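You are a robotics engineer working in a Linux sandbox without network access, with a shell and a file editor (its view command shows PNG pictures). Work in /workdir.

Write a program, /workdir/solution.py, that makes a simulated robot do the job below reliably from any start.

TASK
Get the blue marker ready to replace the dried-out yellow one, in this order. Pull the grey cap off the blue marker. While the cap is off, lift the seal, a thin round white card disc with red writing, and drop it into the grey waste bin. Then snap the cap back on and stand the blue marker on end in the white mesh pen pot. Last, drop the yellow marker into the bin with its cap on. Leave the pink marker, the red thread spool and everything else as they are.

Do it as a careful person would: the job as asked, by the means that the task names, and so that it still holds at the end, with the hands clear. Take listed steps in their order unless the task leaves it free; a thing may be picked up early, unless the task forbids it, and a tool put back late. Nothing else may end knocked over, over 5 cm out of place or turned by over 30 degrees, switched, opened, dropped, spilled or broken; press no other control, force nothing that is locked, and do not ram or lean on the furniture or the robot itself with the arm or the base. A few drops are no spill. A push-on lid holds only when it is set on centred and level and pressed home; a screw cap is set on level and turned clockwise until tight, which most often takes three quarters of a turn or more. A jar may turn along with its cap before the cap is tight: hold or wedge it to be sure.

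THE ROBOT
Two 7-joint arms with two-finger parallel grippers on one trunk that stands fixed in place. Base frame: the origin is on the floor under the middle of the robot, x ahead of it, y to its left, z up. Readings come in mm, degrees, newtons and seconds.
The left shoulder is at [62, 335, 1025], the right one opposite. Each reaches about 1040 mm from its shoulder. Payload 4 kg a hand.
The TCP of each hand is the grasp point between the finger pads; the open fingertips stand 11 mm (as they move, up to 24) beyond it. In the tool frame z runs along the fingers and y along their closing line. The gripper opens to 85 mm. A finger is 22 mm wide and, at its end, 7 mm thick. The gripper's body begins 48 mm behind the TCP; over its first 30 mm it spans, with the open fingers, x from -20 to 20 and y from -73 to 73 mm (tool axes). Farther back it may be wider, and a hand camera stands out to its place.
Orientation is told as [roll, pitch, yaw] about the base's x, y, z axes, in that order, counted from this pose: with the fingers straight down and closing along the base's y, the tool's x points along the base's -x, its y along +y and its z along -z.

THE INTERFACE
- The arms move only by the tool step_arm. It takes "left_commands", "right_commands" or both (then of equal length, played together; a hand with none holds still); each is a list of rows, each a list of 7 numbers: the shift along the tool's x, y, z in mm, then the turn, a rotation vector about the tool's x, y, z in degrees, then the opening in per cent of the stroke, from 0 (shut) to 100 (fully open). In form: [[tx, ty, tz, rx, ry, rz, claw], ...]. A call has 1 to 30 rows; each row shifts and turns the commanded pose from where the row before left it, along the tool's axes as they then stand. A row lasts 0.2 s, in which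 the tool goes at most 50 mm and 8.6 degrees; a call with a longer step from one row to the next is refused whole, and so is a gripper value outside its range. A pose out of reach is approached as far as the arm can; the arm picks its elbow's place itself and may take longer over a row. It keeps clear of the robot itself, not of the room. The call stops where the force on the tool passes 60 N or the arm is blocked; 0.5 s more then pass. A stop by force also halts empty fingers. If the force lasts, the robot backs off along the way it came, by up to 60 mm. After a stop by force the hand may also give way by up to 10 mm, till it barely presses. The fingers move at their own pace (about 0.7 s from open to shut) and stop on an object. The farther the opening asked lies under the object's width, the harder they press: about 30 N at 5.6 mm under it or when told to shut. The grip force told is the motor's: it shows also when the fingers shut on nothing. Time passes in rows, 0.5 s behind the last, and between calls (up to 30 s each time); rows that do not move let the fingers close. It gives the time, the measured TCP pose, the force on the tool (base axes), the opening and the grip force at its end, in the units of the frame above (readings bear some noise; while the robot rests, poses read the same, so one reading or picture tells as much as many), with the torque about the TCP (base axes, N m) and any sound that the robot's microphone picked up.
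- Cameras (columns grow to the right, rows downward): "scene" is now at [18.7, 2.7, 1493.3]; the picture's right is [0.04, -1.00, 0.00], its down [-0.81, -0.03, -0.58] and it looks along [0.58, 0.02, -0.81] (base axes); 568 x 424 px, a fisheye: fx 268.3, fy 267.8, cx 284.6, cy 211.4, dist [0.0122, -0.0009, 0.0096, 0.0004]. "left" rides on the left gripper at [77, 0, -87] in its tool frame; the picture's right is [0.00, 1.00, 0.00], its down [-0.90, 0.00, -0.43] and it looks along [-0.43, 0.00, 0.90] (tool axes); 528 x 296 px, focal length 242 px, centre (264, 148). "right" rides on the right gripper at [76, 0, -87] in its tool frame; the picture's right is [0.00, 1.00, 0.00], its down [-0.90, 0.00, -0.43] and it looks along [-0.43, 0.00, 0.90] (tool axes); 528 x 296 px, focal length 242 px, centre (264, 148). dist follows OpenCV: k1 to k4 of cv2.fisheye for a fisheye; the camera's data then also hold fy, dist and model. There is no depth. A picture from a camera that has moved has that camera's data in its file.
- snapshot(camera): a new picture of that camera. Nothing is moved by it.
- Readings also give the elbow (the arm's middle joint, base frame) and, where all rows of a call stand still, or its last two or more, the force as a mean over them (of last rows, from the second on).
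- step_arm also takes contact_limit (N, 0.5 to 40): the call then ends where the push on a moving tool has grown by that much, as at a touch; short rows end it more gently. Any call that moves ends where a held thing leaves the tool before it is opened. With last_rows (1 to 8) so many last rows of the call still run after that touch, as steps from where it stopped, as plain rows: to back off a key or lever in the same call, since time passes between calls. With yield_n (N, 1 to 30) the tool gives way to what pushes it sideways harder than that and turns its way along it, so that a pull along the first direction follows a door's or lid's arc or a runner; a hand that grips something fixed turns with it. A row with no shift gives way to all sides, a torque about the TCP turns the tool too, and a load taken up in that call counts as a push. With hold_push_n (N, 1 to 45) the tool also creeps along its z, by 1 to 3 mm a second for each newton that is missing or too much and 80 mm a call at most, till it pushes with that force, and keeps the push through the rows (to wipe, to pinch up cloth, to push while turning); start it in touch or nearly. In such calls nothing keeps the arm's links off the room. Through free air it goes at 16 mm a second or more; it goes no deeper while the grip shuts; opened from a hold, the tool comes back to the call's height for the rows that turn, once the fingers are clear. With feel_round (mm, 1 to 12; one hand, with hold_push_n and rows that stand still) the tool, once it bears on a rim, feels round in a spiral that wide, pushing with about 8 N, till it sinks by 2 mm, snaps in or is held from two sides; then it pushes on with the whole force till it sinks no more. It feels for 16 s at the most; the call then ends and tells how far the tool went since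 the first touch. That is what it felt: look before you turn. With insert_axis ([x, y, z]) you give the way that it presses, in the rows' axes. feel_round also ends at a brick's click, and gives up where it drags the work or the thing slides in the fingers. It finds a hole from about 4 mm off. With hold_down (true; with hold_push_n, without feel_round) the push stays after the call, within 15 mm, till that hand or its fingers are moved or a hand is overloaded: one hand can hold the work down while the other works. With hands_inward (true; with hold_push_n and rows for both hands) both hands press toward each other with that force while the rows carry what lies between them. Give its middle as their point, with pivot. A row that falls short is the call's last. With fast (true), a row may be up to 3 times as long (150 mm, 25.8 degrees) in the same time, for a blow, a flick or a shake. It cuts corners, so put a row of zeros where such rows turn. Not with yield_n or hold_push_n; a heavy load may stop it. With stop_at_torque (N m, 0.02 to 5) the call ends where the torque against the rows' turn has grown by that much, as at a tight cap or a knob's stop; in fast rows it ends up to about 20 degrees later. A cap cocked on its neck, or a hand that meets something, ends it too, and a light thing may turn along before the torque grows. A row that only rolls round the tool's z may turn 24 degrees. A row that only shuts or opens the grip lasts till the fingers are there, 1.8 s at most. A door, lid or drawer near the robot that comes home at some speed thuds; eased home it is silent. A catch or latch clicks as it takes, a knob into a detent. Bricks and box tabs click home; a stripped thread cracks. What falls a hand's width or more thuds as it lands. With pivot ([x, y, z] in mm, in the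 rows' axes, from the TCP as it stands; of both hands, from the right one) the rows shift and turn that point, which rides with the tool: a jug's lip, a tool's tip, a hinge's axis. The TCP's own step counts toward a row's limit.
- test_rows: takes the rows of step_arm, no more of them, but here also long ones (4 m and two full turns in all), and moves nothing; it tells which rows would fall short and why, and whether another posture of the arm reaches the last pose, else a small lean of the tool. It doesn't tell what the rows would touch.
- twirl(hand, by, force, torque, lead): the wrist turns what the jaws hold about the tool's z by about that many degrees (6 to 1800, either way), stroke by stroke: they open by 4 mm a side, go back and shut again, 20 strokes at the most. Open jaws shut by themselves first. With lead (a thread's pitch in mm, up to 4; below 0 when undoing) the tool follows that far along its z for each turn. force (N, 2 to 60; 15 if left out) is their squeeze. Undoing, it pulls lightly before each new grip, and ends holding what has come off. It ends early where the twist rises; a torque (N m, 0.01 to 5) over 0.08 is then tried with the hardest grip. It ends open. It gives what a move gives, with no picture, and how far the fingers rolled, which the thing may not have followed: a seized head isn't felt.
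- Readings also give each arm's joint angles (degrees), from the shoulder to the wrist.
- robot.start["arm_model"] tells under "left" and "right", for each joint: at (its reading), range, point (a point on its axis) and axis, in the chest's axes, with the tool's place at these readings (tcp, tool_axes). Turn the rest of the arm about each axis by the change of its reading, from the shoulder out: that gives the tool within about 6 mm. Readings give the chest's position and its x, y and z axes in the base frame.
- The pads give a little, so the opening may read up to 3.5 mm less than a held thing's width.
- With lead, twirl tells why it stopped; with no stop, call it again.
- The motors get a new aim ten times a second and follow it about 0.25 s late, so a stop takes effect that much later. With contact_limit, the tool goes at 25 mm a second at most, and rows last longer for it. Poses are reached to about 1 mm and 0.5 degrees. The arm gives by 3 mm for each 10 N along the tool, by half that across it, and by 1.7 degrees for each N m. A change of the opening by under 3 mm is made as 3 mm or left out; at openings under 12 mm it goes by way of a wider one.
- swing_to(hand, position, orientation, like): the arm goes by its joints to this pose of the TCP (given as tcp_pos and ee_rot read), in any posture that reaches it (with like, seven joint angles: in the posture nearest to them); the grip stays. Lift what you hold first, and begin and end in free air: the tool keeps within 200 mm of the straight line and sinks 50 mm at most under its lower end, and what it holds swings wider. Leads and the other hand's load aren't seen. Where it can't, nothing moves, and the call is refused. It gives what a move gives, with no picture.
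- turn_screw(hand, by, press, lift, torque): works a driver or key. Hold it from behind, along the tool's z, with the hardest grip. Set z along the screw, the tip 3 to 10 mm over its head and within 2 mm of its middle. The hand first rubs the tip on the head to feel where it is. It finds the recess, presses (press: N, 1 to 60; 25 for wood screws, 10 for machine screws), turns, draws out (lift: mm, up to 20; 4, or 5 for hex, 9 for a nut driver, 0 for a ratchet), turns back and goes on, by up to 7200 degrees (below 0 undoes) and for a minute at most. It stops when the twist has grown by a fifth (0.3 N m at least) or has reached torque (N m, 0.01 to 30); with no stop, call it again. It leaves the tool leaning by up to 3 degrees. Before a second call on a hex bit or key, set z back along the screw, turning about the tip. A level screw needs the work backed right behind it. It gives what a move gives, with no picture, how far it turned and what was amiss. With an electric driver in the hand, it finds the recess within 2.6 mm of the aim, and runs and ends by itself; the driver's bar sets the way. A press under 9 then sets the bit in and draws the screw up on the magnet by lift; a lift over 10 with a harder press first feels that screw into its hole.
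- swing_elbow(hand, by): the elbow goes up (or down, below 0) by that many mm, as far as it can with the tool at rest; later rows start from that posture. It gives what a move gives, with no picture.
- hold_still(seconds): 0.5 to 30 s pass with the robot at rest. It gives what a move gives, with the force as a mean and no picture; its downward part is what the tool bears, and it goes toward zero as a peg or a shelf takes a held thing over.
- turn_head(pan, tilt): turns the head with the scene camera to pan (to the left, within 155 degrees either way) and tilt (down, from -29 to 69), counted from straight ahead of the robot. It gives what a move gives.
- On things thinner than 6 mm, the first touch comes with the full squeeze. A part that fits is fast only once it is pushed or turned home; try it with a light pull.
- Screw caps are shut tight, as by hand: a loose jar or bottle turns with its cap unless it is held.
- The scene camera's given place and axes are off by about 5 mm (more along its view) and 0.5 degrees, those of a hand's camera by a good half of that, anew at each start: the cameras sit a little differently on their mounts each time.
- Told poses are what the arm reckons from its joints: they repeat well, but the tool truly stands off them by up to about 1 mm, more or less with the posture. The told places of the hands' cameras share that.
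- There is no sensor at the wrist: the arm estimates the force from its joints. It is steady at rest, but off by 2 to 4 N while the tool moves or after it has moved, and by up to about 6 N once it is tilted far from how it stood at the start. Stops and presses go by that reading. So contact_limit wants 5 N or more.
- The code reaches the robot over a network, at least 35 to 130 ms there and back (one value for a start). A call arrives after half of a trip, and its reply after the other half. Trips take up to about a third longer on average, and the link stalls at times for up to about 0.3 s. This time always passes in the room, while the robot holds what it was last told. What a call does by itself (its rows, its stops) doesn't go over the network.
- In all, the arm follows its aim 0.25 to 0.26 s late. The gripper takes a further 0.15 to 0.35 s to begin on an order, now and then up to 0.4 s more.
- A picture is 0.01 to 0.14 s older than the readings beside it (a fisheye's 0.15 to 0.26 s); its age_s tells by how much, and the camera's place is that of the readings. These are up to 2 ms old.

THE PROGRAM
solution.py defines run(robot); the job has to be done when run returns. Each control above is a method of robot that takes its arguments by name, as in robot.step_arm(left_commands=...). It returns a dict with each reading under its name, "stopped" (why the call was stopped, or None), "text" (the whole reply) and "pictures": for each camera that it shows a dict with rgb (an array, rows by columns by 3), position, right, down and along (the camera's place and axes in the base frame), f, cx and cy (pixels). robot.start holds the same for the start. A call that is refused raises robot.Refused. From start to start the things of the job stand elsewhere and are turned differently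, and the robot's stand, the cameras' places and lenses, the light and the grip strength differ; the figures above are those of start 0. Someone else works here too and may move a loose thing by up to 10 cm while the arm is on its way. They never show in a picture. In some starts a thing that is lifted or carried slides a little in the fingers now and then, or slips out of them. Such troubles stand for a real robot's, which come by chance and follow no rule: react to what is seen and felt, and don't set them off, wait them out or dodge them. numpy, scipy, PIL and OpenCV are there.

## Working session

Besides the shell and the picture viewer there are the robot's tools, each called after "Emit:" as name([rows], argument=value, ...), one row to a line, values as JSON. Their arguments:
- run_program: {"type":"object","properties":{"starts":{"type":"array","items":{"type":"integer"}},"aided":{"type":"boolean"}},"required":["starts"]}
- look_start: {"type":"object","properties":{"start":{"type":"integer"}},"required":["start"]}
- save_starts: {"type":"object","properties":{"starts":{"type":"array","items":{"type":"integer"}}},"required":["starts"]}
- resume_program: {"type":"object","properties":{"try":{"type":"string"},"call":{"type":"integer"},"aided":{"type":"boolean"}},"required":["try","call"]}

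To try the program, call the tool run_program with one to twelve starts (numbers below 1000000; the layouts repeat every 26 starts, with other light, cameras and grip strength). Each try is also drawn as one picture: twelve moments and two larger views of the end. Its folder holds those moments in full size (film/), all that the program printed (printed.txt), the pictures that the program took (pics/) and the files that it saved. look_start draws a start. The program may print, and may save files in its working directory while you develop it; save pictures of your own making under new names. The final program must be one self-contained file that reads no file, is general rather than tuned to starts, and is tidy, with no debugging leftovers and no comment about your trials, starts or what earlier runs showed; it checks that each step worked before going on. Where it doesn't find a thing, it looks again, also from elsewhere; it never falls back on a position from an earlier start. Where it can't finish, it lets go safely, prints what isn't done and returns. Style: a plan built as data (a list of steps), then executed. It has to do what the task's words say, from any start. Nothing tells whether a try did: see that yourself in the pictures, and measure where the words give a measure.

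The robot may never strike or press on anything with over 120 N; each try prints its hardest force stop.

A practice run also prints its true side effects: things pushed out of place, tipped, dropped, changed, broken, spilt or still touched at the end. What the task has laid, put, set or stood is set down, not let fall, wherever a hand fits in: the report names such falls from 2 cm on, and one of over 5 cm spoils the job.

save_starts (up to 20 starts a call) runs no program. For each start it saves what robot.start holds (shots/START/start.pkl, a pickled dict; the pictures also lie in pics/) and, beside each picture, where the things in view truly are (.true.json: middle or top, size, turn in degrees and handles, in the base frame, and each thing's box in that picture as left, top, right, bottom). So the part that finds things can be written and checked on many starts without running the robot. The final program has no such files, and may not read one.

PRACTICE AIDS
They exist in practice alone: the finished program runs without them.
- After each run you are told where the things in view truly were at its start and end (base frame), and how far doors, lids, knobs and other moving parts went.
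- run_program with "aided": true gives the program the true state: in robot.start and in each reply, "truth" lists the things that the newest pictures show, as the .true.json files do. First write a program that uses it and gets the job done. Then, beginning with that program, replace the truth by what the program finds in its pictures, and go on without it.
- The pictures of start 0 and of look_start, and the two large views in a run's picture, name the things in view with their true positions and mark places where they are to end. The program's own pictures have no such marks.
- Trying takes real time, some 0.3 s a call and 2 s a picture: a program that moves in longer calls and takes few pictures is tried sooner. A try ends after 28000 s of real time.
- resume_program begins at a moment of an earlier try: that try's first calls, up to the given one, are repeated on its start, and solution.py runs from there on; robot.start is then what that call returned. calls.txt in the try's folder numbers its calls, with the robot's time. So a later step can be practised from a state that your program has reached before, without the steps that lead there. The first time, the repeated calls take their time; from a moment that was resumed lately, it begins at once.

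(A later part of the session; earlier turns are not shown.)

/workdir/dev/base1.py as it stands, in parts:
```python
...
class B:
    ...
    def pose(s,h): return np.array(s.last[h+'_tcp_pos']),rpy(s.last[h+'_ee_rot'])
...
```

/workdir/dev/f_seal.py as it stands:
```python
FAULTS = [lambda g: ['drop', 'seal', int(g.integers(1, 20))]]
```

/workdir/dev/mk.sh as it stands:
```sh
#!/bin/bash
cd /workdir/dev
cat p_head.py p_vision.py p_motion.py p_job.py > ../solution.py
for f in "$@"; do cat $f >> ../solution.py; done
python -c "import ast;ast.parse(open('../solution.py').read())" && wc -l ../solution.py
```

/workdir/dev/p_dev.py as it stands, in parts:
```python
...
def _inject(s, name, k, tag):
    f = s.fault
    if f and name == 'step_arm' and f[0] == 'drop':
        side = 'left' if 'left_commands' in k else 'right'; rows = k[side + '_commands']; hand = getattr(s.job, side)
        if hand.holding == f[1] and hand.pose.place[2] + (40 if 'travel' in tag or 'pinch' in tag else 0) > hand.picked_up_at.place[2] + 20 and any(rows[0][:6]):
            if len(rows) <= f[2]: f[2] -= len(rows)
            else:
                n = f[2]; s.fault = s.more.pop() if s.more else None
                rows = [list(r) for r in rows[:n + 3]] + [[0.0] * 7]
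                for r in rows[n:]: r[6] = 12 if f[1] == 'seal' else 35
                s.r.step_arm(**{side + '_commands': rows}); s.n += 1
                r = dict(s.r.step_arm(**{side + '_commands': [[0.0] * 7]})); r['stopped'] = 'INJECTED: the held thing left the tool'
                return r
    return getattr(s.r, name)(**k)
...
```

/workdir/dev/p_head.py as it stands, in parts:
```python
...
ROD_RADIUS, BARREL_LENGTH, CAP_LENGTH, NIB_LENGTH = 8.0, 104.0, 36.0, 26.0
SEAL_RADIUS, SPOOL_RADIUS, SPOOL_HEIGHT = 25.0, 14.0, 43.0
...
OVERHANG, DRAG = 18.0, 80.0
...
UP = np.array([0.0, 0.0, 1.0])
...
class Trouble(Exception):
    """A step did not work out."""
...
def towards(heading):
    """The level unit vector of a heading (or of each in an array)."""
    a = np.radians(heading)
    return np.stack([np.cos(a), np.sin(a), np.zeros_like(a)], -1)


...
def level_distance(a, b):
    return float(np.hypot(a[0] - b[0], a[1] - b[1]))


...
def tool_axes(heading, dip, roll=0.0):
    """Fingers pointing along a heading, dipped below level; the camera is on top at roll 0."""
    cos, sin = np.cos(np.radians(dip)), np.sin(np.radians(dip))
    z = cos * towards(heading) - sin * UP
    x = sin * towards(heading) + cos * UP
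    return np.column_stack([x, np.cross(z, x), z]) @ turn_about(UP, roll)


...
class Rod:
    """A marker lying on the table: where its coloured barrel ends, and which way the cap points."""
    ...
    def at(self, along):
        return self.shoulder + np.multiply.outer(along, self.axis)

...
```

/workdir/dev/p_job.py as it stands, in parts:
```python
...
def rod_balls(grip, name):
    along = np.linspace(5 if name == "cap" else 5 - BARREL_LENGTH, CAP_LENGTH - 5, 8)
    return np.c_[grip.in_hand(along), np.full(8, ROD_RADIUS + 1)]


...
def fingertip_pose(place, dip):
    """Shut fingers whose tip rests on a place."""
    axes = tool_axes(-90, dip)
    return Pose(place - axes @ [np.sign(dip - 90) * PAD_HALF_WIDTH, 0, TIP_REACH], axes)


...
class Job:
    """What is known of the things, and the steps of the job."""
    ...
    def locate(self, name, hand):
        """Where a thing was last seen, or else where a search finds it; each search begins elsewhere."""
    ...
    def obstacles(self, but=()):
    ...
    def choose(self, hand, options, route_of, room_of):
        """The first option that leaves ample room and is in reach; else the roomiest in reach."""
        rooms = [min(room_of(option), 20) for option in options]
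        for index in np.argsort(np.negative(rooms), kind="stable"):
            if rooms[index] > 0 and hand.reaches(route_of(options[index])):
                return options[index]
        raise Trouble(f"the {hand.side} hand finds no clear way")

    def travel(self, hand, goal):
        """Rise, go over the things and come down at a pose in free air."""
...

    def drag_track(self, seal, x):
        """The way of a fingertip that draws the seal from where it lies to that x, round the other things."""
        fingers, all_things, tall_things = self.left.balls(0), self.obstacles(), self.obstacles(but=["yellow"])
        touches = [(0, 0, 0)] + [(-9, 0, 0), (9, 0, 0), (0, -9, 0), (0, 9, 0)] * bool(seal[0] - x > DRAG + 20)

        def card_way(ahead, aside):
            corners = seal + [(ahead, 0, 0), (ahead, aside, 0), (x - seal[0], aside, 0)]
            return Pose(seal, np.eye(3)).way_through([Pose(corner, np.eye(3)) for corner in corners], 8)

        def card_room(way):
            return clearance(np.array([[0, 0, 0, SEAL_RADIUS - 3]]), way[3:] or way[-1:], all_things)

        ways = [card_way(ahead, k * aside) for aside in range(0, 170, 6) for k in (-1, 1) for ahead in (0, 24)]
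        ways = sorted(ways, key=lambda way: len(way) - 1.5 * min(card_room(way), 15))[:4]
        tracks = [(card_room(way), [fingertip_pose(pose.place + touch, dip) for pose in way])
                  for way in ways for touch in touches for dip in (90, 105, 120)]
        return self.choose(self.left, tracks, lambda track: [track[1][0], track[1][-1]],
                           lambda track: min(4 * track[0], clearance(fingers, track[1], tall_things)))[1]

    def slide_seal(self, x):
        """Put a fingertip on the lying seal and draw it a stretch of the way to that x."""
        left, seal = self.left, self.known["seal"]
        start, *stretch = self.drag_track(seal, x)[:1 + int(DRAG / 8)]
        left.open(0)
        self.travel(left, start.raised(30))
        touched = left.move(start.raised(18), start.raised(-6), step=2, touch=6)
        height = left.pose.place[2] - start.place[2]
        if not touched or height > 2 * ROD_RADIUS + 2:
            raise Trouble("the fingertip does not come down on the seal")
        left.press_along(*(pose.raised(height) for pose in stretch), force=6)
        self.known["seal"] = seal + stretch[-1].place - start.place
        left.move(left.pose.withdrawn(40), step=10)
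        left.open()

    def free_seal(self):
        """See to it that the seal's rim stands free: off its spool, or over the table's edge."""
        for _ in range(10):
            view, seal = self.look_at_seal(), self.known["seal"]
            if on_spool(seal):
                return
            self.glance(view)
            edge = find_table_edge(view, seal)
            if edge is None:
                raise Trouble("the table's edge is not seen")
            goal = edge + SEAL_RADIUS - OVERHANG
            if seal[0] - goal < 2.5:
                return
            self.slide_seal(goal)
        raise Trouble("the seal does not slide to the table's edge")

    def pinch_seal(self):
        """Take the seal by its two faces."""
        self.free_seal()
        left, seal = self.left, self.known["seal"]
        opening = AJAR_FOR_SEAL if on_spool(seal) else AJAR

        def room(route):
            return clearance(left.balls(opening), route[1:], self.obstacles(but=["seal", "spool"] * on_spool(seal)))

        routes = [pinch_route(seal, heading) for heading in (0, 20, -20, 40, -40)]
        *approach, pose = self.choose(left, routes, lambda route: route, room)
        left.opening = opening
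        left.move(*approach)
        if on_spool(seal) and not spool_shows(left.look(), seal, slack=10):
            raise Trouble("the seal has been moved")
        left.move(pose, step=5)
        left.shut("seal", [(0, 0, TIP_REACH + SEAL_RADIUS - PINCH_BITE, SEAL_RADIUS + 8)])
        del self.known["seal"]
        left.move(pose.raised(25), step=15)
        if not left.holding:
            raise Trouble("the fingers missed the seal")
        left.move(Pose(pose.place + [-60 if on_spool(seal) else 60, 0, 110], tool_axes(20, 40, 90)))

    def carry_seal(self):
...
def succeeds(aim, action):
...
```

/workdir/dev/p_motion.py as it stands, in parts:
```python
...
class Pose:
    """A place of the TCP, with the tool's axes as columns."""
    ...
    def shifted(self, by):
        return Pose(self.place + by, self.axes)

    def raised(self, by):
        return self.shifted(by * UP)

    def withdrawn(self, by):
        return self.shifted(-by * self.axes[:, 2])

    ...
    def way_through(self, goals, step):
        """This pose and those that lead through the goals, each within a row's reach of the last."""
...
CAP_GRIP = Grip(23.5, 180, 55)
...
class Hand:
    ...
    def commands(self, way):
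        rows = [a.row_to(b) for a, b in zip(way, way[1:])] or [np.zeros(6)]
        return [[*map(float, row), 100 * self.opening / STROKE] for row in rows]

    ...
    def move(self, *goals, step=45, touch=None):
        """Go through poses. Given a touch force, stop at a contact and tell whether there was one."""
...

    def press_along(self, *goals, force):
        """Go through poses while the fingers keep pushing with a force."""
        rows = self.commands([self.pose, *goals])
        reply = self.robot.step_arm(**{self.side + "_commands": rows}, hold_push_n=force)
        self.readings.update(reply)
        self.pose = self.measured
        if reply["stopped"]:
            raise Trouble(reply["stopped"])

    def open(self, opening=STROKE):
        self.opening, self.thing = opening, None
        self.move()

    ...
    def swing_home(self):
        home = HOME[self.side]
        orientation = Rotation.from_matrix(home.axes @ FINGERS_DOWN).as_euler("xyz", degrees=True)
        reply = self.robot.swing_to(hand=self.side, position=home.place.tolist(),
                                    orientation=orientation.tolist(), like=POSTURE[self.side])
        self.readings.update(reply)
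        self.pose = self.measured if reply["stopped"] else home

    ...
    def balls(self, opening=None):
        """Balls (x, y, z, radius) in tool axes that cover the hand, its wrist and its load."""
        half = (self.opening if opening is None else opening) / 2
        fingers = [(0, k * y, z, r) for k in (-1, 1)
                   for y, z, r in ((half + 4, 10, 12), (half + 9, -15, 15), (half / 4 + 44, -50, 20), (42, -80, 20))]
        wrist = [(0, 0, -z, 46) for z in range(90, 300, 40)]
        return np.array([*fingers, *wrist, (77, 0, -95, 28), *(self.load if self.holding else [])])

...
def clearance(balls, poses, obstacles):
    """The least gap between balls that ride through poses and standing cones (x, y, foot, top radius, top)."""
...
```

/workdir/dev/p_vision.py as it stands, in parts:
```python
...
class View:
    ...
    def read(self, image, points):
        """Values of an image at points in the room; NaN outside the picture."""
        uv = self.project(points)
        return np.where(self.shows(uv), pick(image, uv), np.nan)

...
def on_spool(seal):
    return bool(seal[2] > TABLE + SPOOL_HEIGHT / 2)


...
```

```bash
cd /workdir/runs && for f in 01[1-9]*/log.txt; do grep -B3 "^[0-9].*(\(left\|right\) hand): the held thing left" $f | grep -v "^   =\|snap" | sed 's/ F \[[^]]*\]//; s/ q \[[^]]*\]//; s/(left hand).*//; s/(right hand).*//' | cut -c1-120 | sed "s|^|${f%/log.txt} |"; done | cut -c1-140 | head -80
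```

```text
013_start104 38 l pinch_seal<bin_seal 40.3 [613.7 -10.2 818.4] w 26.9
013_start104 39 l shut<pinch_seal<bin_seal 41.7 [614.1 -10.4 818.4] w 0.3
013_start104 40 l pinch_seal<bin_seal 43.0 [613.3  -9.9 878.5] w 0.3
013_start104 42 l travel<hover_over_bin<drop_into_bin 47.5 [ 557.   188.5 1126.1] w 0.0 heard: thud stopped in row 17 
015_start104 40 l shut<pinch_seal<bin_seal 43.6 [613.9 -10.2 818.5] w 0.3
015_start104 41 l pinch_seal<bin_seal 44.9 [614.  -10.1 858.5] w 0.3
015_start104 42 l pinch_seal<bin_seal 46.6 [559.   -9.7 928.5] w 0.3
015_start104 44 l travel<sight<hover_over_bin 50.4 [ 593.3  201.9 1129.8] w 0.0 heard: thud stopped in row 11 
017_start104 104 l pinch_seal<bin_seal 110.0 [416.3 -13.7 778. ] w 38.1
017_start104 105 l pinch_seal<bin_seal 111.6 [441.4 -12.9 778.3] w 38.1
017_start104 106 l shut<pinch_seal<bin_seal 113.0 [441.2 -13.1 778.2] w 0.3
017_start104 107 l pinch_seal<bin_seal 114.3 [441.1 -13.  818.1] w 0.0 stopped in row 3 
017_start104 --
017_start104 140 l pinch_seal<bin_seal 159.3 [416.2 -13.4 777.6] w 38.4
017_start104 141 l pinch_seal<bin_seal 160.9 [441.1 -13.6 777.7] w 38.4
017_start104 142 l shut<pinch_seal<bin_seal 162.4 [441.  -13.5 777.7] w 0.3
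017_start104 143 l pinch_seal<bin_seal 163.7 [440.9 -13.1 818.2] w 0.0 stopped in row 3 
017_start104 --
017_start104 209 l travel<go_home<stand_in_pot 246.7 [ 480.5  300.3 1220.7] w 84.8
017_start104 210 l swing_home<go_home<stand_in_pot 250.4 [ 479.6  300.1 1219.9] w 84.8
017_start104 212 r travel<sight<hover_by_pot 251.8 [ 649.  -215.2  892. ] w 0.0 stopped in row 3 
017_start121 94 l travel<go_home<stand_in_pot 103.6 [ 479.9  300.5 1220.8] w 85.2
017_start121 95 l swing_home<go_home<stand_in_pot 104.8 [ 480.   300.  1220.5] w 85.2
017_start121 97 r travel<sight<hover_by_pot 106.3 [ 651.  -293.5  914.7] w 0.0 stopped in row 4 
017_start124 126 l pinch_seal<bin_seal 145.8 [393.3 167.9 777.9] w 38.5
017_start124 127 l shut<pinch_seal<bin_seal 147.2 [393.3 167.9 777.9] w 0.4
017_start124 128 l pinch_seal<bin_seal 148.3 [393.4 168.2 818.8] w 0.4
017_start124 129 l pinch_seal<bin_seal 150.4 [447.7 168.5 888.2] w 0.0 stopped in row 5 
017_start127 22 l take<make_room<uncap 19.3 [ 600.7 -149.2  803.4] w 38.0
017_start127 23 l take<make_room<uncap 20.7 [ 600.6 -149.4  785.1] w 38.0
017_start127 24 l shut<take<make_room 22.1 [ 600.4 -149.5  786.1] w 15.5
017_start127 26 l travel<set_down<make_room 24.6 [ 540.9 -128.1  825.2] w 0.0 stopped in row 7 
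018_start206 62 l shut<pinch_seal<bin_seal 69.7 [563.6  39.7 818.5] w 0.3
018_start206 63 l pinch_seal<bin_seal 70.8 [563.3  39.9 858.7] w 0.3
018_start206 64 l pinch_seal<bin_seal 72.8 [507.5  38.9 928.1] w 0.3
018_start206 66 l travel<sight<hover_over_bin 76.7 [ 523.7  340.3 1130.2] w 0.0 heard: thud stopped in row 14 
018_start206 --
018_start206 152 l pinch_seal<bin_seal 165.4 [378.1 235.  777.8] w 38.1
018_start206 153 l pinch_seal<bin_seal 167.0 [396.7 251.3 778.3] w 38.1
018_start206 154 l shut<pinch_seal<bin_seal 168.5 [396.7 251.3 778.3] w 0.3
018_start206 155 l pinch_seal<bin_seal 169.9 [397.4 251.  818.2] w 0.0 stopped in row 3 
018_start206 --
018_start206 185 l travel<sight<hover_over_bin 216.5 [ 528.5  463.7 1130.2] w 0.3
018_start206 187 l drop_into_bin<bin_seal 218.1 [ 528.   461.1 1050. ] w 0.0 heard: thud stopped in row 3 
019_start127 168 l pinch_seal<bin_seal 196.8 [391.8 190.4 801.1] w 0.5
019_start127 169 l pinch_seal<bin_seal 198.4 [452.3 190.1 886.1] w 0.5
019_start127 172 l travel<carry_seal<bin_seal 203.2 [ 567.2  331.8 1126.8] w 0.5
019_start127 174 l travel<sight<hover_over_bin 205.4 [ 567.4  330.5 1127.2] w 0.0 heard: thud stopped in row 6 
```

```bash
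cd /workdir/dev && python - <<'EOF'
s=open('p_job.py').read()
a=s.index('    def drag_track('); b=s.index('    def free_seal(')
s=s[:a]+'''    def drag_track(self, seal, x):
        """The way of a fingertip that draws the seal toward that x, round the other things.

        A seal that is propped up on the yellow marker follows the finger only along that marker.
        """
        card, fingers = np.array([[0, 0, 0, SEAL_RADIUS - 3]]), self.left.balls(0)
        everything, all_but_yellow = self.obstacles(), self.obstacles(but=["yellow"])

        def way_by(*corners):
            return Pose(seal, np.eye(3)).way_through([Pose(seal + corner, np.eye(3)) for corner in corners], 8)

        def card_room(way):
            return min(clearance(card, way[3:] or way, all_but_yellow), clearance(card, way[10:] or way[-1:], everything))

        if self.is_propped(seal):
            ways = [way_by(DRAG * towards(self.known["yellow"].heading + turn)) for turn in (-25, 25, -155, 155)]
        else:
            ways = [way_by((ahead, k * aside, 0), (x - seal[0], k * aside, 0))
                    for aside in range(0, 170, 6) for k in (-1, 1) for ahead in (0, 24)]
        ways = sorted(ways, key=lambda way: way[-1].place[0] / 50 + len(way) - 1.5 * min(card_room(way), 15))[:4]
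        touches = [(0, 0, 0)] + [(-9, 0, 0), (9, 0, 0), (0, -9, 0), (0, 9, 0)] * bool(seal[0] - x > DRAG + 20)
        options = [(card_room(way), [fingertip_pose(pose.place + touch, dip) for pose in way])
                   for way in ways for touch in touches for dip in (90, 105, 120)]
        _, track = self.choose(self.left, options, lambda option: [option[1][0], option[1][-1]],
                               lambda option: min(4 * option[0], clearance(fingers, option[1], all_but_yellow)))
        return track[:1 + int(DRAG / 8)]

    def is_propped(self, seal):
        yellow = self.locate("yellow", self.left).at(np.linspace(-BARREL_LENGTH, CAP_LENGTH, 30))
        return min(level_distance(seal, point) for point in yellow) < SEAL_RADIUS + 3

    def slide_seal(self, x):
        """Put a fingertip on the lying seal and draw it a stretch of the way to that x."""
        left, seal = self.left, self.known["seal"]
        start, *stretch = self.drag_track(seal, x)
        left.open(0)
        self.travel(left, start.raised(30))
        touched = left.move(start.raised(18), start.raised(-6), step=2, touch=6)
        height = left.pose.place[2] - start.place[2]
        if not touched or height > 2 * ROD_RADIUS + 2:
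            raise Trouble("the fingertip does not come down on the seal")
        left.press_along(*(pose.raised(height) for pose in [start] * 3 + stretch), force=6)
        self.known["seal"] = seal + stretch[-1].place - start.place
        left.move(left.pose.withdrawn(40), step=10)
        left.open()

'''+s[b:]
s=s.replace('''            if seal[0] - goal < 2.5:
                return
            self.slide_seal(goal)
''','''            if seal[0] - goal < 3:
                return
            self.slide_seal(goal - 1.5)
''')
s=s.replace('''        left.move(pose.raised(25), step=15)
        if not left.holding:
            raise Trouble("the fingers missed the seal")
        left.move(Pose(pose.place + [-60 if on_spool(seal) else 60, 0, 110], tool_axes(20, 40, 90)))
''','''        over_bare_table = pose.shifted([-65, -25, 25] if on_spool(seal) else [55, 0, 60])
        left.move(pose.raised(15), over_bare_table, Pose(over_bare_table.place + 70 * UP, tool_axes(20, 40, 90)), step=30)
        if not left.holding:
            raise Trouble("the fingers missed the seal")
''')
open('p_job.py','w').write(s)
EOF
sed -i "s/hand.pose.place\[2\] + (40 if 'travel' in tag or 'pinch' in tag else 0)/hand.pose.place[2] + (40 if 'travel' in tag or 'pinch' in tag else 0)/" p_dev.py
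echo "FAULTS = [lambda g: ['drop', 'seal', int(g.integers(2, 17))]]" > f_seal.py; ./mk.sh p_dev.py f_seal.py; grep -n "drop\|INJ" ../runs/019_start120/calls.txt | head -3; grep -n "INJ" -A3 ../runs/019_start120/log.txt | cut -c1-150 | head; grep -n "INJ" -A3 ../runs/019_start122/log.txt | cut -c1-150 | head; cat x2.py; sed -n 40,52p ../runs/019_start120/calls.txt
```

```text
1374 ../solution.py
53:## Could not drop the seal into the bin: INJECTED: the held thing left the tool.
54-47 l open<let_go<stand_back 57.1 [503.2 -59.8 928.1] F [-1.4, 2.9, 0.3] w 38.1 q [ 60  43  -8  89  65  65 -35]
55-48 l let_go<stand_back<clear_hands 58.5 [452.9 -77.9 973.7] F [-1.0, 1.9, 1.2] w 38.1 q [ 65  39 -10  87  60  73 -31]
56-49 l open<let_go<stand_back 60.0 [452.9 -77.7 973.5] F [-1.1, 1.6, 1.4] w 85.2 q [ 65  39 -10  86  60  73 -31]
52:## Could not drop the seal into the bin: INJECTED: the held thing left the tool.
53-45 l open<let_go<stand_back 55.5 [453.1 -10.5 928.5] F [-0.9, 0.6, -0.9] w 38.0 q [ 61  37 -10 103  67  64 -44]
54-46 l let_go<stand_back<clear_hands 57.0 [403.4 -29.  973.6] F [0.9, 3.8, -0.3] w 38.0 q [ 66  33 -13 100  61  73 -40]
55-47 l open<let_go<stand_back 58.4 [403.1 -29.1 972.6] F [0.6, 3.4, 0.5] w 85.2 q [ 66  33 -13 100  61  73 -40]

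def _run(robot):
    job = Job(robot); R, Lh = job.right, job.left
    R.opening, R.thing, R.load, R.picked_up_at = 0, 'cap', rod_balls(CAP_GRIP, 'cap'), R.pose
    Lh.swing_home()
    job.known.update(bin=np.array([610, 300, BIN_RIM]), spool=np.array([650, -10, 803.]), pot=np.array([545, -432, 764.]),
        yellow=Rod(np.array([630, 49, 768.]), -90.), blue=Rod(np.array([650, -191, 768.]), -90.))
    succeeds('x', job.bin_seal)
40 48.4 s step_arm
41 48.6 s snapshot
42 50.2 s step_arm
43 51.7 s step_arm
44 52.7 s step_arm
45 54.5 s step_arm
46 55.7 s step_arm
47 57.1 s step_arm
48 58.5 s step_arm
49 60.0 s step_arm
50 60.1 s test_rows
51 64.4 s step_arm
52 66.8 s swing_to
```

```bash
cd /workdir/dev && cat > x2.py <<'EOF'

def _run(robot):
    job = Job(robot); R, Lh = job.right, job.left
    R.opening, R.thing, R.load, R.picked_up_at = 0, 'cap', rod_balls(CAP_GRIP, 'cap'), R.pose
    Lh.swing_home()
    S = np.array([R.pose.place[0], R.pose.place[1] + 254.5, 803.])
    job.known.update(spool=S, blue=Rod(np.array([S[0], S[1] - 181, 768.]), -90.))
    for n in ('bin', 'yellow', 'seal'): job.locate(n, Lh)
    succeeds('x', job.pinch_seal)
EOF
./mk.sh p_dev.py x2.py
```

```text
1382 ../solution.py
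```

Emit:
resume_program(try="019_start120", call=52, aided=true)

```text
start 120: the program ran to its end; ended at 178 s after 91 calls; force stops 0; side effects: topper is still touched; blue marker/cap is still touched; picture: runs/020_start120/film.png
truly, at the start (base frame, mm): marker middle [600.0, -202.0, 768.0], turned -90.0 degrees; round greeting topper middle [600.0, -60.0, 803.0], turned -90.0 degrees; pen pot top [670.0, -436.0, 764.0], turned 163.0 degrees; marker middle [580.0, 38.0, 768.0], turned -90.0 degrees; waste bin middle [560.0, 250.0, 895.0], turned -90.0 degrees
truly, at the end (base frame, mm): marker middle [601.0, -202.0, 768.0], turned -90.0 degrees; round greeting topper middle [476.0, -29.0, 878.0], turned -60.0 degrees; marker middle [582.0, 47.0, 768.0], turned -173.0 degrees; marker cap middle [600.0, -309.0, 768.0], turned 1.0 degrees; thread spool middle [600.0, -60.0, 781.0], turned -90.0 degrees; marker cap middle [589.0, -10.0, 768.0], turned -173.0 degrees; bone folder middle [815.0, -317.0, 763.0], turned -139.0 degrees; unfinished gift box middle [808.0, -167.0, 780.0], turned 44.0 degrees; pack of red rhinestones middle [825.0, -434.0, 771.0], turned -64.0 degrees; gift box lip middle [795.0, -144.0, 783.0], turned to -0.0 degrees (shut 0.0, open 36.0); tapered flap middle [852.0, -202.0, 815.0], turned to -2.0 degrees (shut 90.0, open -2.0); gift box lip middle [821.0, -119.0, 783.0], turned to -0.0 degrees (shut 0.0, open 36.0); waste bin middle [560.0, 250.0, 895.0], turned -90.0 degrees; gift tag middle [750.0, -610.0, 760.0], turned -86.0 degrees; tape runner middle [945.0, -363.0, 774.0], turned -87.0 degrees; glue bottle middle [740.0, 115.0, 816.0], turned -70.0 degrees
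truly, parts that move: gift box lip turns from 0 (shut) to 36 (open) degrees: -0 at the start, -0 to -0 on the way, -0 at the end; tapered flap turns from 90 (shut) to -2 (open) degrees: -2 at the start, -2 to -2 on the way, -2 at the end; gift box side turns from 0 (shut) to 10 (open) degrees: 0 at the start, 0 to 0 on the way, 0 at the end; square flap turns from 90 (shut) to 6 (open) degrees: 6 at the start, 6 to 6 on the way, 6 at the end; rhinestone pack end turns from -30 (shut) to 30 (open) degrees: 16.5 at the start, 16.5 to 16.5 on the way, 16.5 at the end; gift box lip turns from 0 (shut) to 36 (open) degrees: -0 at the start, -0 to -0 on the way, -0 at the end
```

Emit:
resume_program(try="019_start122", call=50, aided=true)

```text
start 122: the program ran to its end; ended at 245 s after 162 calls; force stops 0; side effects: blue marker/cap is still touched; picture: runs/021_start122/film.png
truly, at the start (base frame, mm): marker middle [550.0, -152.0, 768.0], turned -90.0 degrees; round greeting topper middle [550.0, -10.0, 803.0], turned -90.0 degrees; pen pot top [500.0, -533.0, 764.0], turned -116.0 degrees; marker middle [530.0, 88.0, 768.0], turned -90.0 degrees; waste bin middle [521.0, 325.0, 895.0], turned -96.0 degrees
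truly, at the end (base frame, mm): marker middle [551.0, -151.0, 768.0], turned -90.0 degrees; round greeting topper middle [382.0, 2.0, 760.0], turned -66.0 degrees; pen pot top [500.0, -533.0, 764.0], turned -116.0 degrees; marker middle [528.0, 100.0, 768.0], turned -151.0 degrees; marker cap middle [549.0, -259.0, 768.0], turned -117.0 degrees; thread spool middle [550.0, -10.0, 781.0], turned -90.0 degrees; marker cap middle [556.0, 50.0, 768.0], turned -151.0 degrees; bone folder middle [765.0, -267.0, 763.0], turned -139.0 degrees; unfinished gift box middle [758.0, -117.0, 780.0], turned 44.0 degrees; pack of red rhinestones middle [775.0, -384.0, 771.0], turned -64.0 degrees; gift box lip middle [745.0, -94.0, 783.0], turned to -0.0 degrees (shut 0.0, open 36.0); pen pot middle [500.0, -533.0, 809.0], turned -116.0 degrees; tapered flap middle [802.0, -152.0, 815.0], turned to -2.0 degrees (shut 90.0, open -2.0); gift box lip middle [771.0, -69.0, 783.0], turned to -0.0 degrees (shut 0.0, open 36.0); gift tag middle [700.0, -560.0, 760.0], turned -86.0 degrees; tape runner middle [895.0, -313.0, 774.0], turned -87.0 degrees
truly, parts that move: gift box lip turns from 0 (shut) to 36 (open) degrees: -0 at the start, -0 to -0 on the way, -0 at the end; tapered flap turns from 90 (shut) to -2 (open) degrees: -2 at the start, -2 to -2 on the way, -2 at the end; gift box side turns from 0 (shut) to 10 (open) degrees: 0 at the start, 0 to 0 on the way, 0 at the end; square flap turns from 90 (shut) to 6 (open) degrees: 6 at the start, 6 to 6 on the way, 6 at the end; rhinestone pack end turns from -30 (shut) to 30 (open) degrees: 16.5 at the start, 16.5 to 16.5 on the way, 16.5 at the end; gift box lip turns from 0 (shut) to 36 (open) degrees: -0 at the start, -0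 to -0 on the way, -0 at the end
Could not x: the seal does not slide to the table's edge.
```

```bash
cd /workdir/runs && for s in 020_start120 021_start122; do echo "== $s"; grep "look_at_seal<free\|press_along\|= edge\|= sight" $s/log.txt | grep -v "travel<sight" | sed 's/<[a-z_<]*//; s/ q \[.*//' | cut -c1-120 | head -44; done
```

```text
== 020_start120
18 snap left sight
   = sight  [570.3 -43.4 760. ]
   = edge 422.56619462508866
24 l press_along 95.7 [528.1  34.7 785.5] F [-1.7, -2.0, 5.8] w 0.0
30 snap left sight round gree[568, -40, 768]/-75.0/161 marker[583, 46, 768]/-175.0/90 marker cap[588, -11, 768]/-175.0/9
34 snap left sight
   = sight  [569.  -39.3 760. ]
   = edge 422.78117497165215
40 l press_along 112.6 [527.7  46.5 788.5] F [-2.3, 1.8, 1.7] w 0.0
46 snap left sight round gree[561, -43, 760]/-78.0/180 marker[582, 47, 768]/-173.0/90 marker cap[589, -10, 768]/-173.0/9
50 snap left sight
   = sight  [560.9 -42.1 760. ]
   = edge 422.6506807958946
56 l press_along 132.0 [490.8 -22.  785.7] F [0.5, 1.7, 5.5] w 0.0
62 snap left sight round gree[495, -38, 760]/-77.0/180
   = sight  [496.  -37.2 760. ]
   = edge 421.7168879253709
68 l press_along 147.5 [428.4 -36.8 783.9] F [1.9, 2.3, 5.0] w 0.0
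74 snap left sight round gree[435, -40, 760]/-76.0/180
   = sight  [434.9 -38.7 760. ]
   = edge 420.10243644870104
80 l press_along 162.3 [427.4 -38.8 783.7] F [0.7, 1.8, 5.9] w 0.0
86 snap left sight round gree[429, -40, 760]/-77.0/180
   = sight  [429.  -39.4 760. ]
   = edge 420.7923451617532
== 021_start122
16 snap left sight
28 snap left sight
38 snap left sight
   = sight  [522.1  10.4 760. ]
   = edge 372.35434586210147
44 l press_along 111.6 [488.9  98.2 786. ] F [2.3, -3.2, 5.2] w 0.0
50 snap left sight round gree[512, 15, 769]/-72.0/160 marker[526, 94, 768]/-174.0/90 marker cap[532, 37, 768]/-174.0/90 
54 snap left sight
   = sight  [513.8  14.3 760. ]
   = edge 372.0153057691774
60 l press_along 128.8 [475.1  89.1 784. ] F [2.6, -4.8, 6.3] w 0.0
66 snap left sight round gree[512, 17, 760]/-66.0/180 marker[528, 100, 768]/-151.0/90 marker cap[556, 50, 768]/-151.0/90
70 snap left sight marker cap[549, -260, 768]/-27.0/90
   = sight  [511.6  15.8 760. ]
   = edge 371.3654866222306
76 l press_along 146.7 [436.   23.7 784.3] F [3.7, 1.5, 8.0] w 0.0
82 snap left sight round gree[447, 11, 760]/-66.0/180
   = sight  [446.1   9.3 760. ]
   = edge 370.8097968204405
88 l press_along 161.4 [379.1   8.6 783.9] F [5.4, 0.2, 6.3] w 0.0
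94 snap left sight round gree[391, 9, 760]/-67.0/180
   = sight  [390.7   7.4 760. ]
   = edge 369.9626831584601
100 l press_along 175.2 [378.6   6.3 784.2] F [6.6, 0.3, 6.7] w 0.0
106 snap left sight round gree[383, 7, 760]/-66.0/180
   = sight  [382.9   5.5 760. ]
   = edge 370.17300461270867
112 l press_along 188.2 [379.5   4.8 784.2] F [5.2, 0.7, 3.1] w 0.0
118 snap left sight round gree[382, 5, 760]/-66.0/180
   = sight  [381.2   4.2 760. ]
   = edge 369.4403241288455
124 l press_along 201.6 [378.4   3.9 784.3] F [3.2, 0.3, 4.7] w 0.0
130 snap left sight round gree[383, 5, 760]/-66.0/180
   = sight  [382.3   3.3 760. ]
   = edge 370.0808893582087
136 l press_along 214.9 [378.6   2.5 784.2] F [4.3, 2.7, 6.4] w 0.0
142 snap left sight round gree[382, 3, 760]/-66.0/180
   = sight  [381.5   1.9 760. ]
   = edge 369.78647998002964
148 l press_along 228.4 [377.7   2.  784.2] F [2.9, 0.8, 4.7] w 0.0
154 snap left sight round gree[381, 3, 760]/-66.0/180
   = sight  [380.6   1.3 760. ]
   = edge 370.355901574063
160 l press_along 241.4 [379.5   0.6 784.2] F [3.3, 1.6, 4.4] w 0.0
```

```bash
cd /workdir/runs && sed -n '/^100 /,/^126 /p' 021_start122/log.txt | sed 's/<[a-z_<]*//' | cut -c1-220
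```

```text
100 l press_along 175.2 [378.6   6.3 784.2] F [6.6, 0.3, 6.7] w 0.0 q [ 46  40   1 105   0  36  45]
101 l slide_seal 176.6 [376.4   7.6 820.5] F [1.5, -1.0, -1.7] w 0.0 q [ 45  36   0 103   0  41  45]
102 l open 178.4 [376.2   7.9 820.8] F [2.5, -0.1, -2.7] w 85.2 q [ 45  36   0 103   0  41  45]
   = slide_seal None 
105 l travel 179.8 [385.5 -22.1 895. ] F [-1.8, -0.3, -1.5] w 85.2 q [47 32  0 92  0 56 42]
106 snap left sight round gree[383, 7, 760]/-66.0/180
   = sight  [382.9   5.5 760. ]
   = edge 370.17300461270867
108 l open 182.0 [385.  -22.1 894.3] F [-2.1, 0.1, -1.5] w 0.0 q [47 32  0 92  0 56 42]
110 l travel 183.3 [381.    6.4 810.5] F [1.3, 1.8, -1.1] w 0.0 q [ 45  37   0 102   0  41  45]
111 l slide_seal 186.8 [380.3   6.7 784.3] F [1.2, 1.4, 2.1] w 0.0 q [ 45  40   0 103   0  37  45] stopped in row 15 (left hand): the force on the tool changed by as much as was asked; the commanded pose now lies on the 
112 l press_along 188.2 [379.5   4.8 784.2] F [5.2, 0.7, 3.1] w 0.0 q [ 45  40   0 104   0  36  45]
113 l slide_seal 189.6 [376.1   6.3 820.1] F [-0.5, 0.1, -4.2] w 0.0 q [ 45  36   0 104   0  41  44]
114 l open 191.4 [376.1   6.2 819.9] F [-0.7, 0.1, -3.1] w 85.2 q [ 45  36   0 104   0  41  45]
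   = slide_seal None 
117 l travel 192.8 [384.4 -24.4 894.7] F [1.1, 1.6, -2.3] w 85.2 q [47 32 -1 93  1 56 42]
118 snap left sight round gree[382, 5, 760]/-66.0/180
   = sight  [381.2   4.2 760. ]
   = edge 369.4403241288455
120 l open 195.2 [383.8 -24.4 893.9] F [1.5, 1.5, -1.4] w 0.0 q [47 32 -1 93  1 56 42]
122 l travel 196.5 [377.2   5.5 809.1] F [0.2, 1.5, -1.7] w 0.0 q [ 45  37   0 103   0  40  45]
123 l slide_seal 200.2 [377.1   4.6 784.4] F [1.5, 0.0, -0.5] w 0.0 q [ 45  40   0 104   0  36  45] stopped in row 15 (left hand): the force on the tool changed by as much as was asked; the commanded pose now lies on the
124 l press_along 201.6 [378.4   3.9 784.3] F [3.2, 0.3, 4.7] w 0.0 q [ 45  40   0 104   0  36  44]
125 l slide_seal 203.0 [375.3   4.7 821.2] F [2.1, 1.3, -3.8] w 0.0 q [ 45  36   0 103   0  41  44]
126 l open 204.6 [375.7   5.1 821. ] F [-0.4, 3.1, -2.6] w 85.2 q [ 45  36   0 103   0  41  44]
```

```bash
cd /workdir/runs && grep "^111 " 021_start122/log.txt | cut -c100-500; grep -h "^112 " 021_start122/log.txt | cut -c80-500; grep -h -o "stopped in row.*" 01[3-9]*/log.txt | sed 's/row [0-9]*//; s/(left hand)//; s/(right hand)//; s/[0-9.]\+/N/g' | sort | uniq -c
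```

```text
  0 103   0  37  45] stopped in row 15 (left hand): the force on the tool changed by as much as was asked; the commanded pose now lies on the row's line, as far along as the tool got
.1] w 0.0 q [ 45  40   0 104   0  36  45]
    100 stopped in  : the force on the tool changed by as much as was asked; the commanded pose now lies on the row's line, as far along as the tool got
     12 stopped in  : the held thing left the tool; the commanded pose is now the measured one
     12 stopped in  : the held thing left the tool; the commanded pose is now the measured oneN
```

```bash
cd /workdir/dev && python - <<'EOF'
s=open('p_motion.py').read()
a=s.index('    def press_along('); b=s.index('    def open(')
s=s[:a]+'''    def stroke(self, *goals, force):
        """Go through poses while the fingertips keep pushing with a force, then lift them off."""
        rows = self.commands([self.pose, *goals])
        self.readings.update(self.robot.step_arm(**{self.side + "_commands": rows}, hold_push_n=force))
        self.move(self.pose.withdrawn(40), step=10)
        self.pose = self.measured

'''+s[b:]
open('p_motion.py','w').write(s)
s=open('p_job.py').read()
s=s.replace('''        left.press_along(*(pose.raised(height) for pose in [start] * 3 + stretch), force=6)
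        self.known["seal"] = seal + stretch[-1].place - start.place
        left.move(left.pose.withdrawn(40), step=10)
''','''        left.stroke(*(pose.raised(height) for pose in [start] * 3 + stretch), force=5)
        self.known["seal"] = seal + stretch[-1].place - start.place
''')
s=s.replace("self.slide_seal(goal - 1.5)","self.slide_seal(goal - 3)")
s=s.replace('''            if seal[0] - goal < 3:
''','''            if seal[0] - goal < 3.5:
''')
open('p_job.py','w').write(s)
EOF
./mk.sh p_dev.py f_seal.py
```

```text
1371 ../solution.py
```

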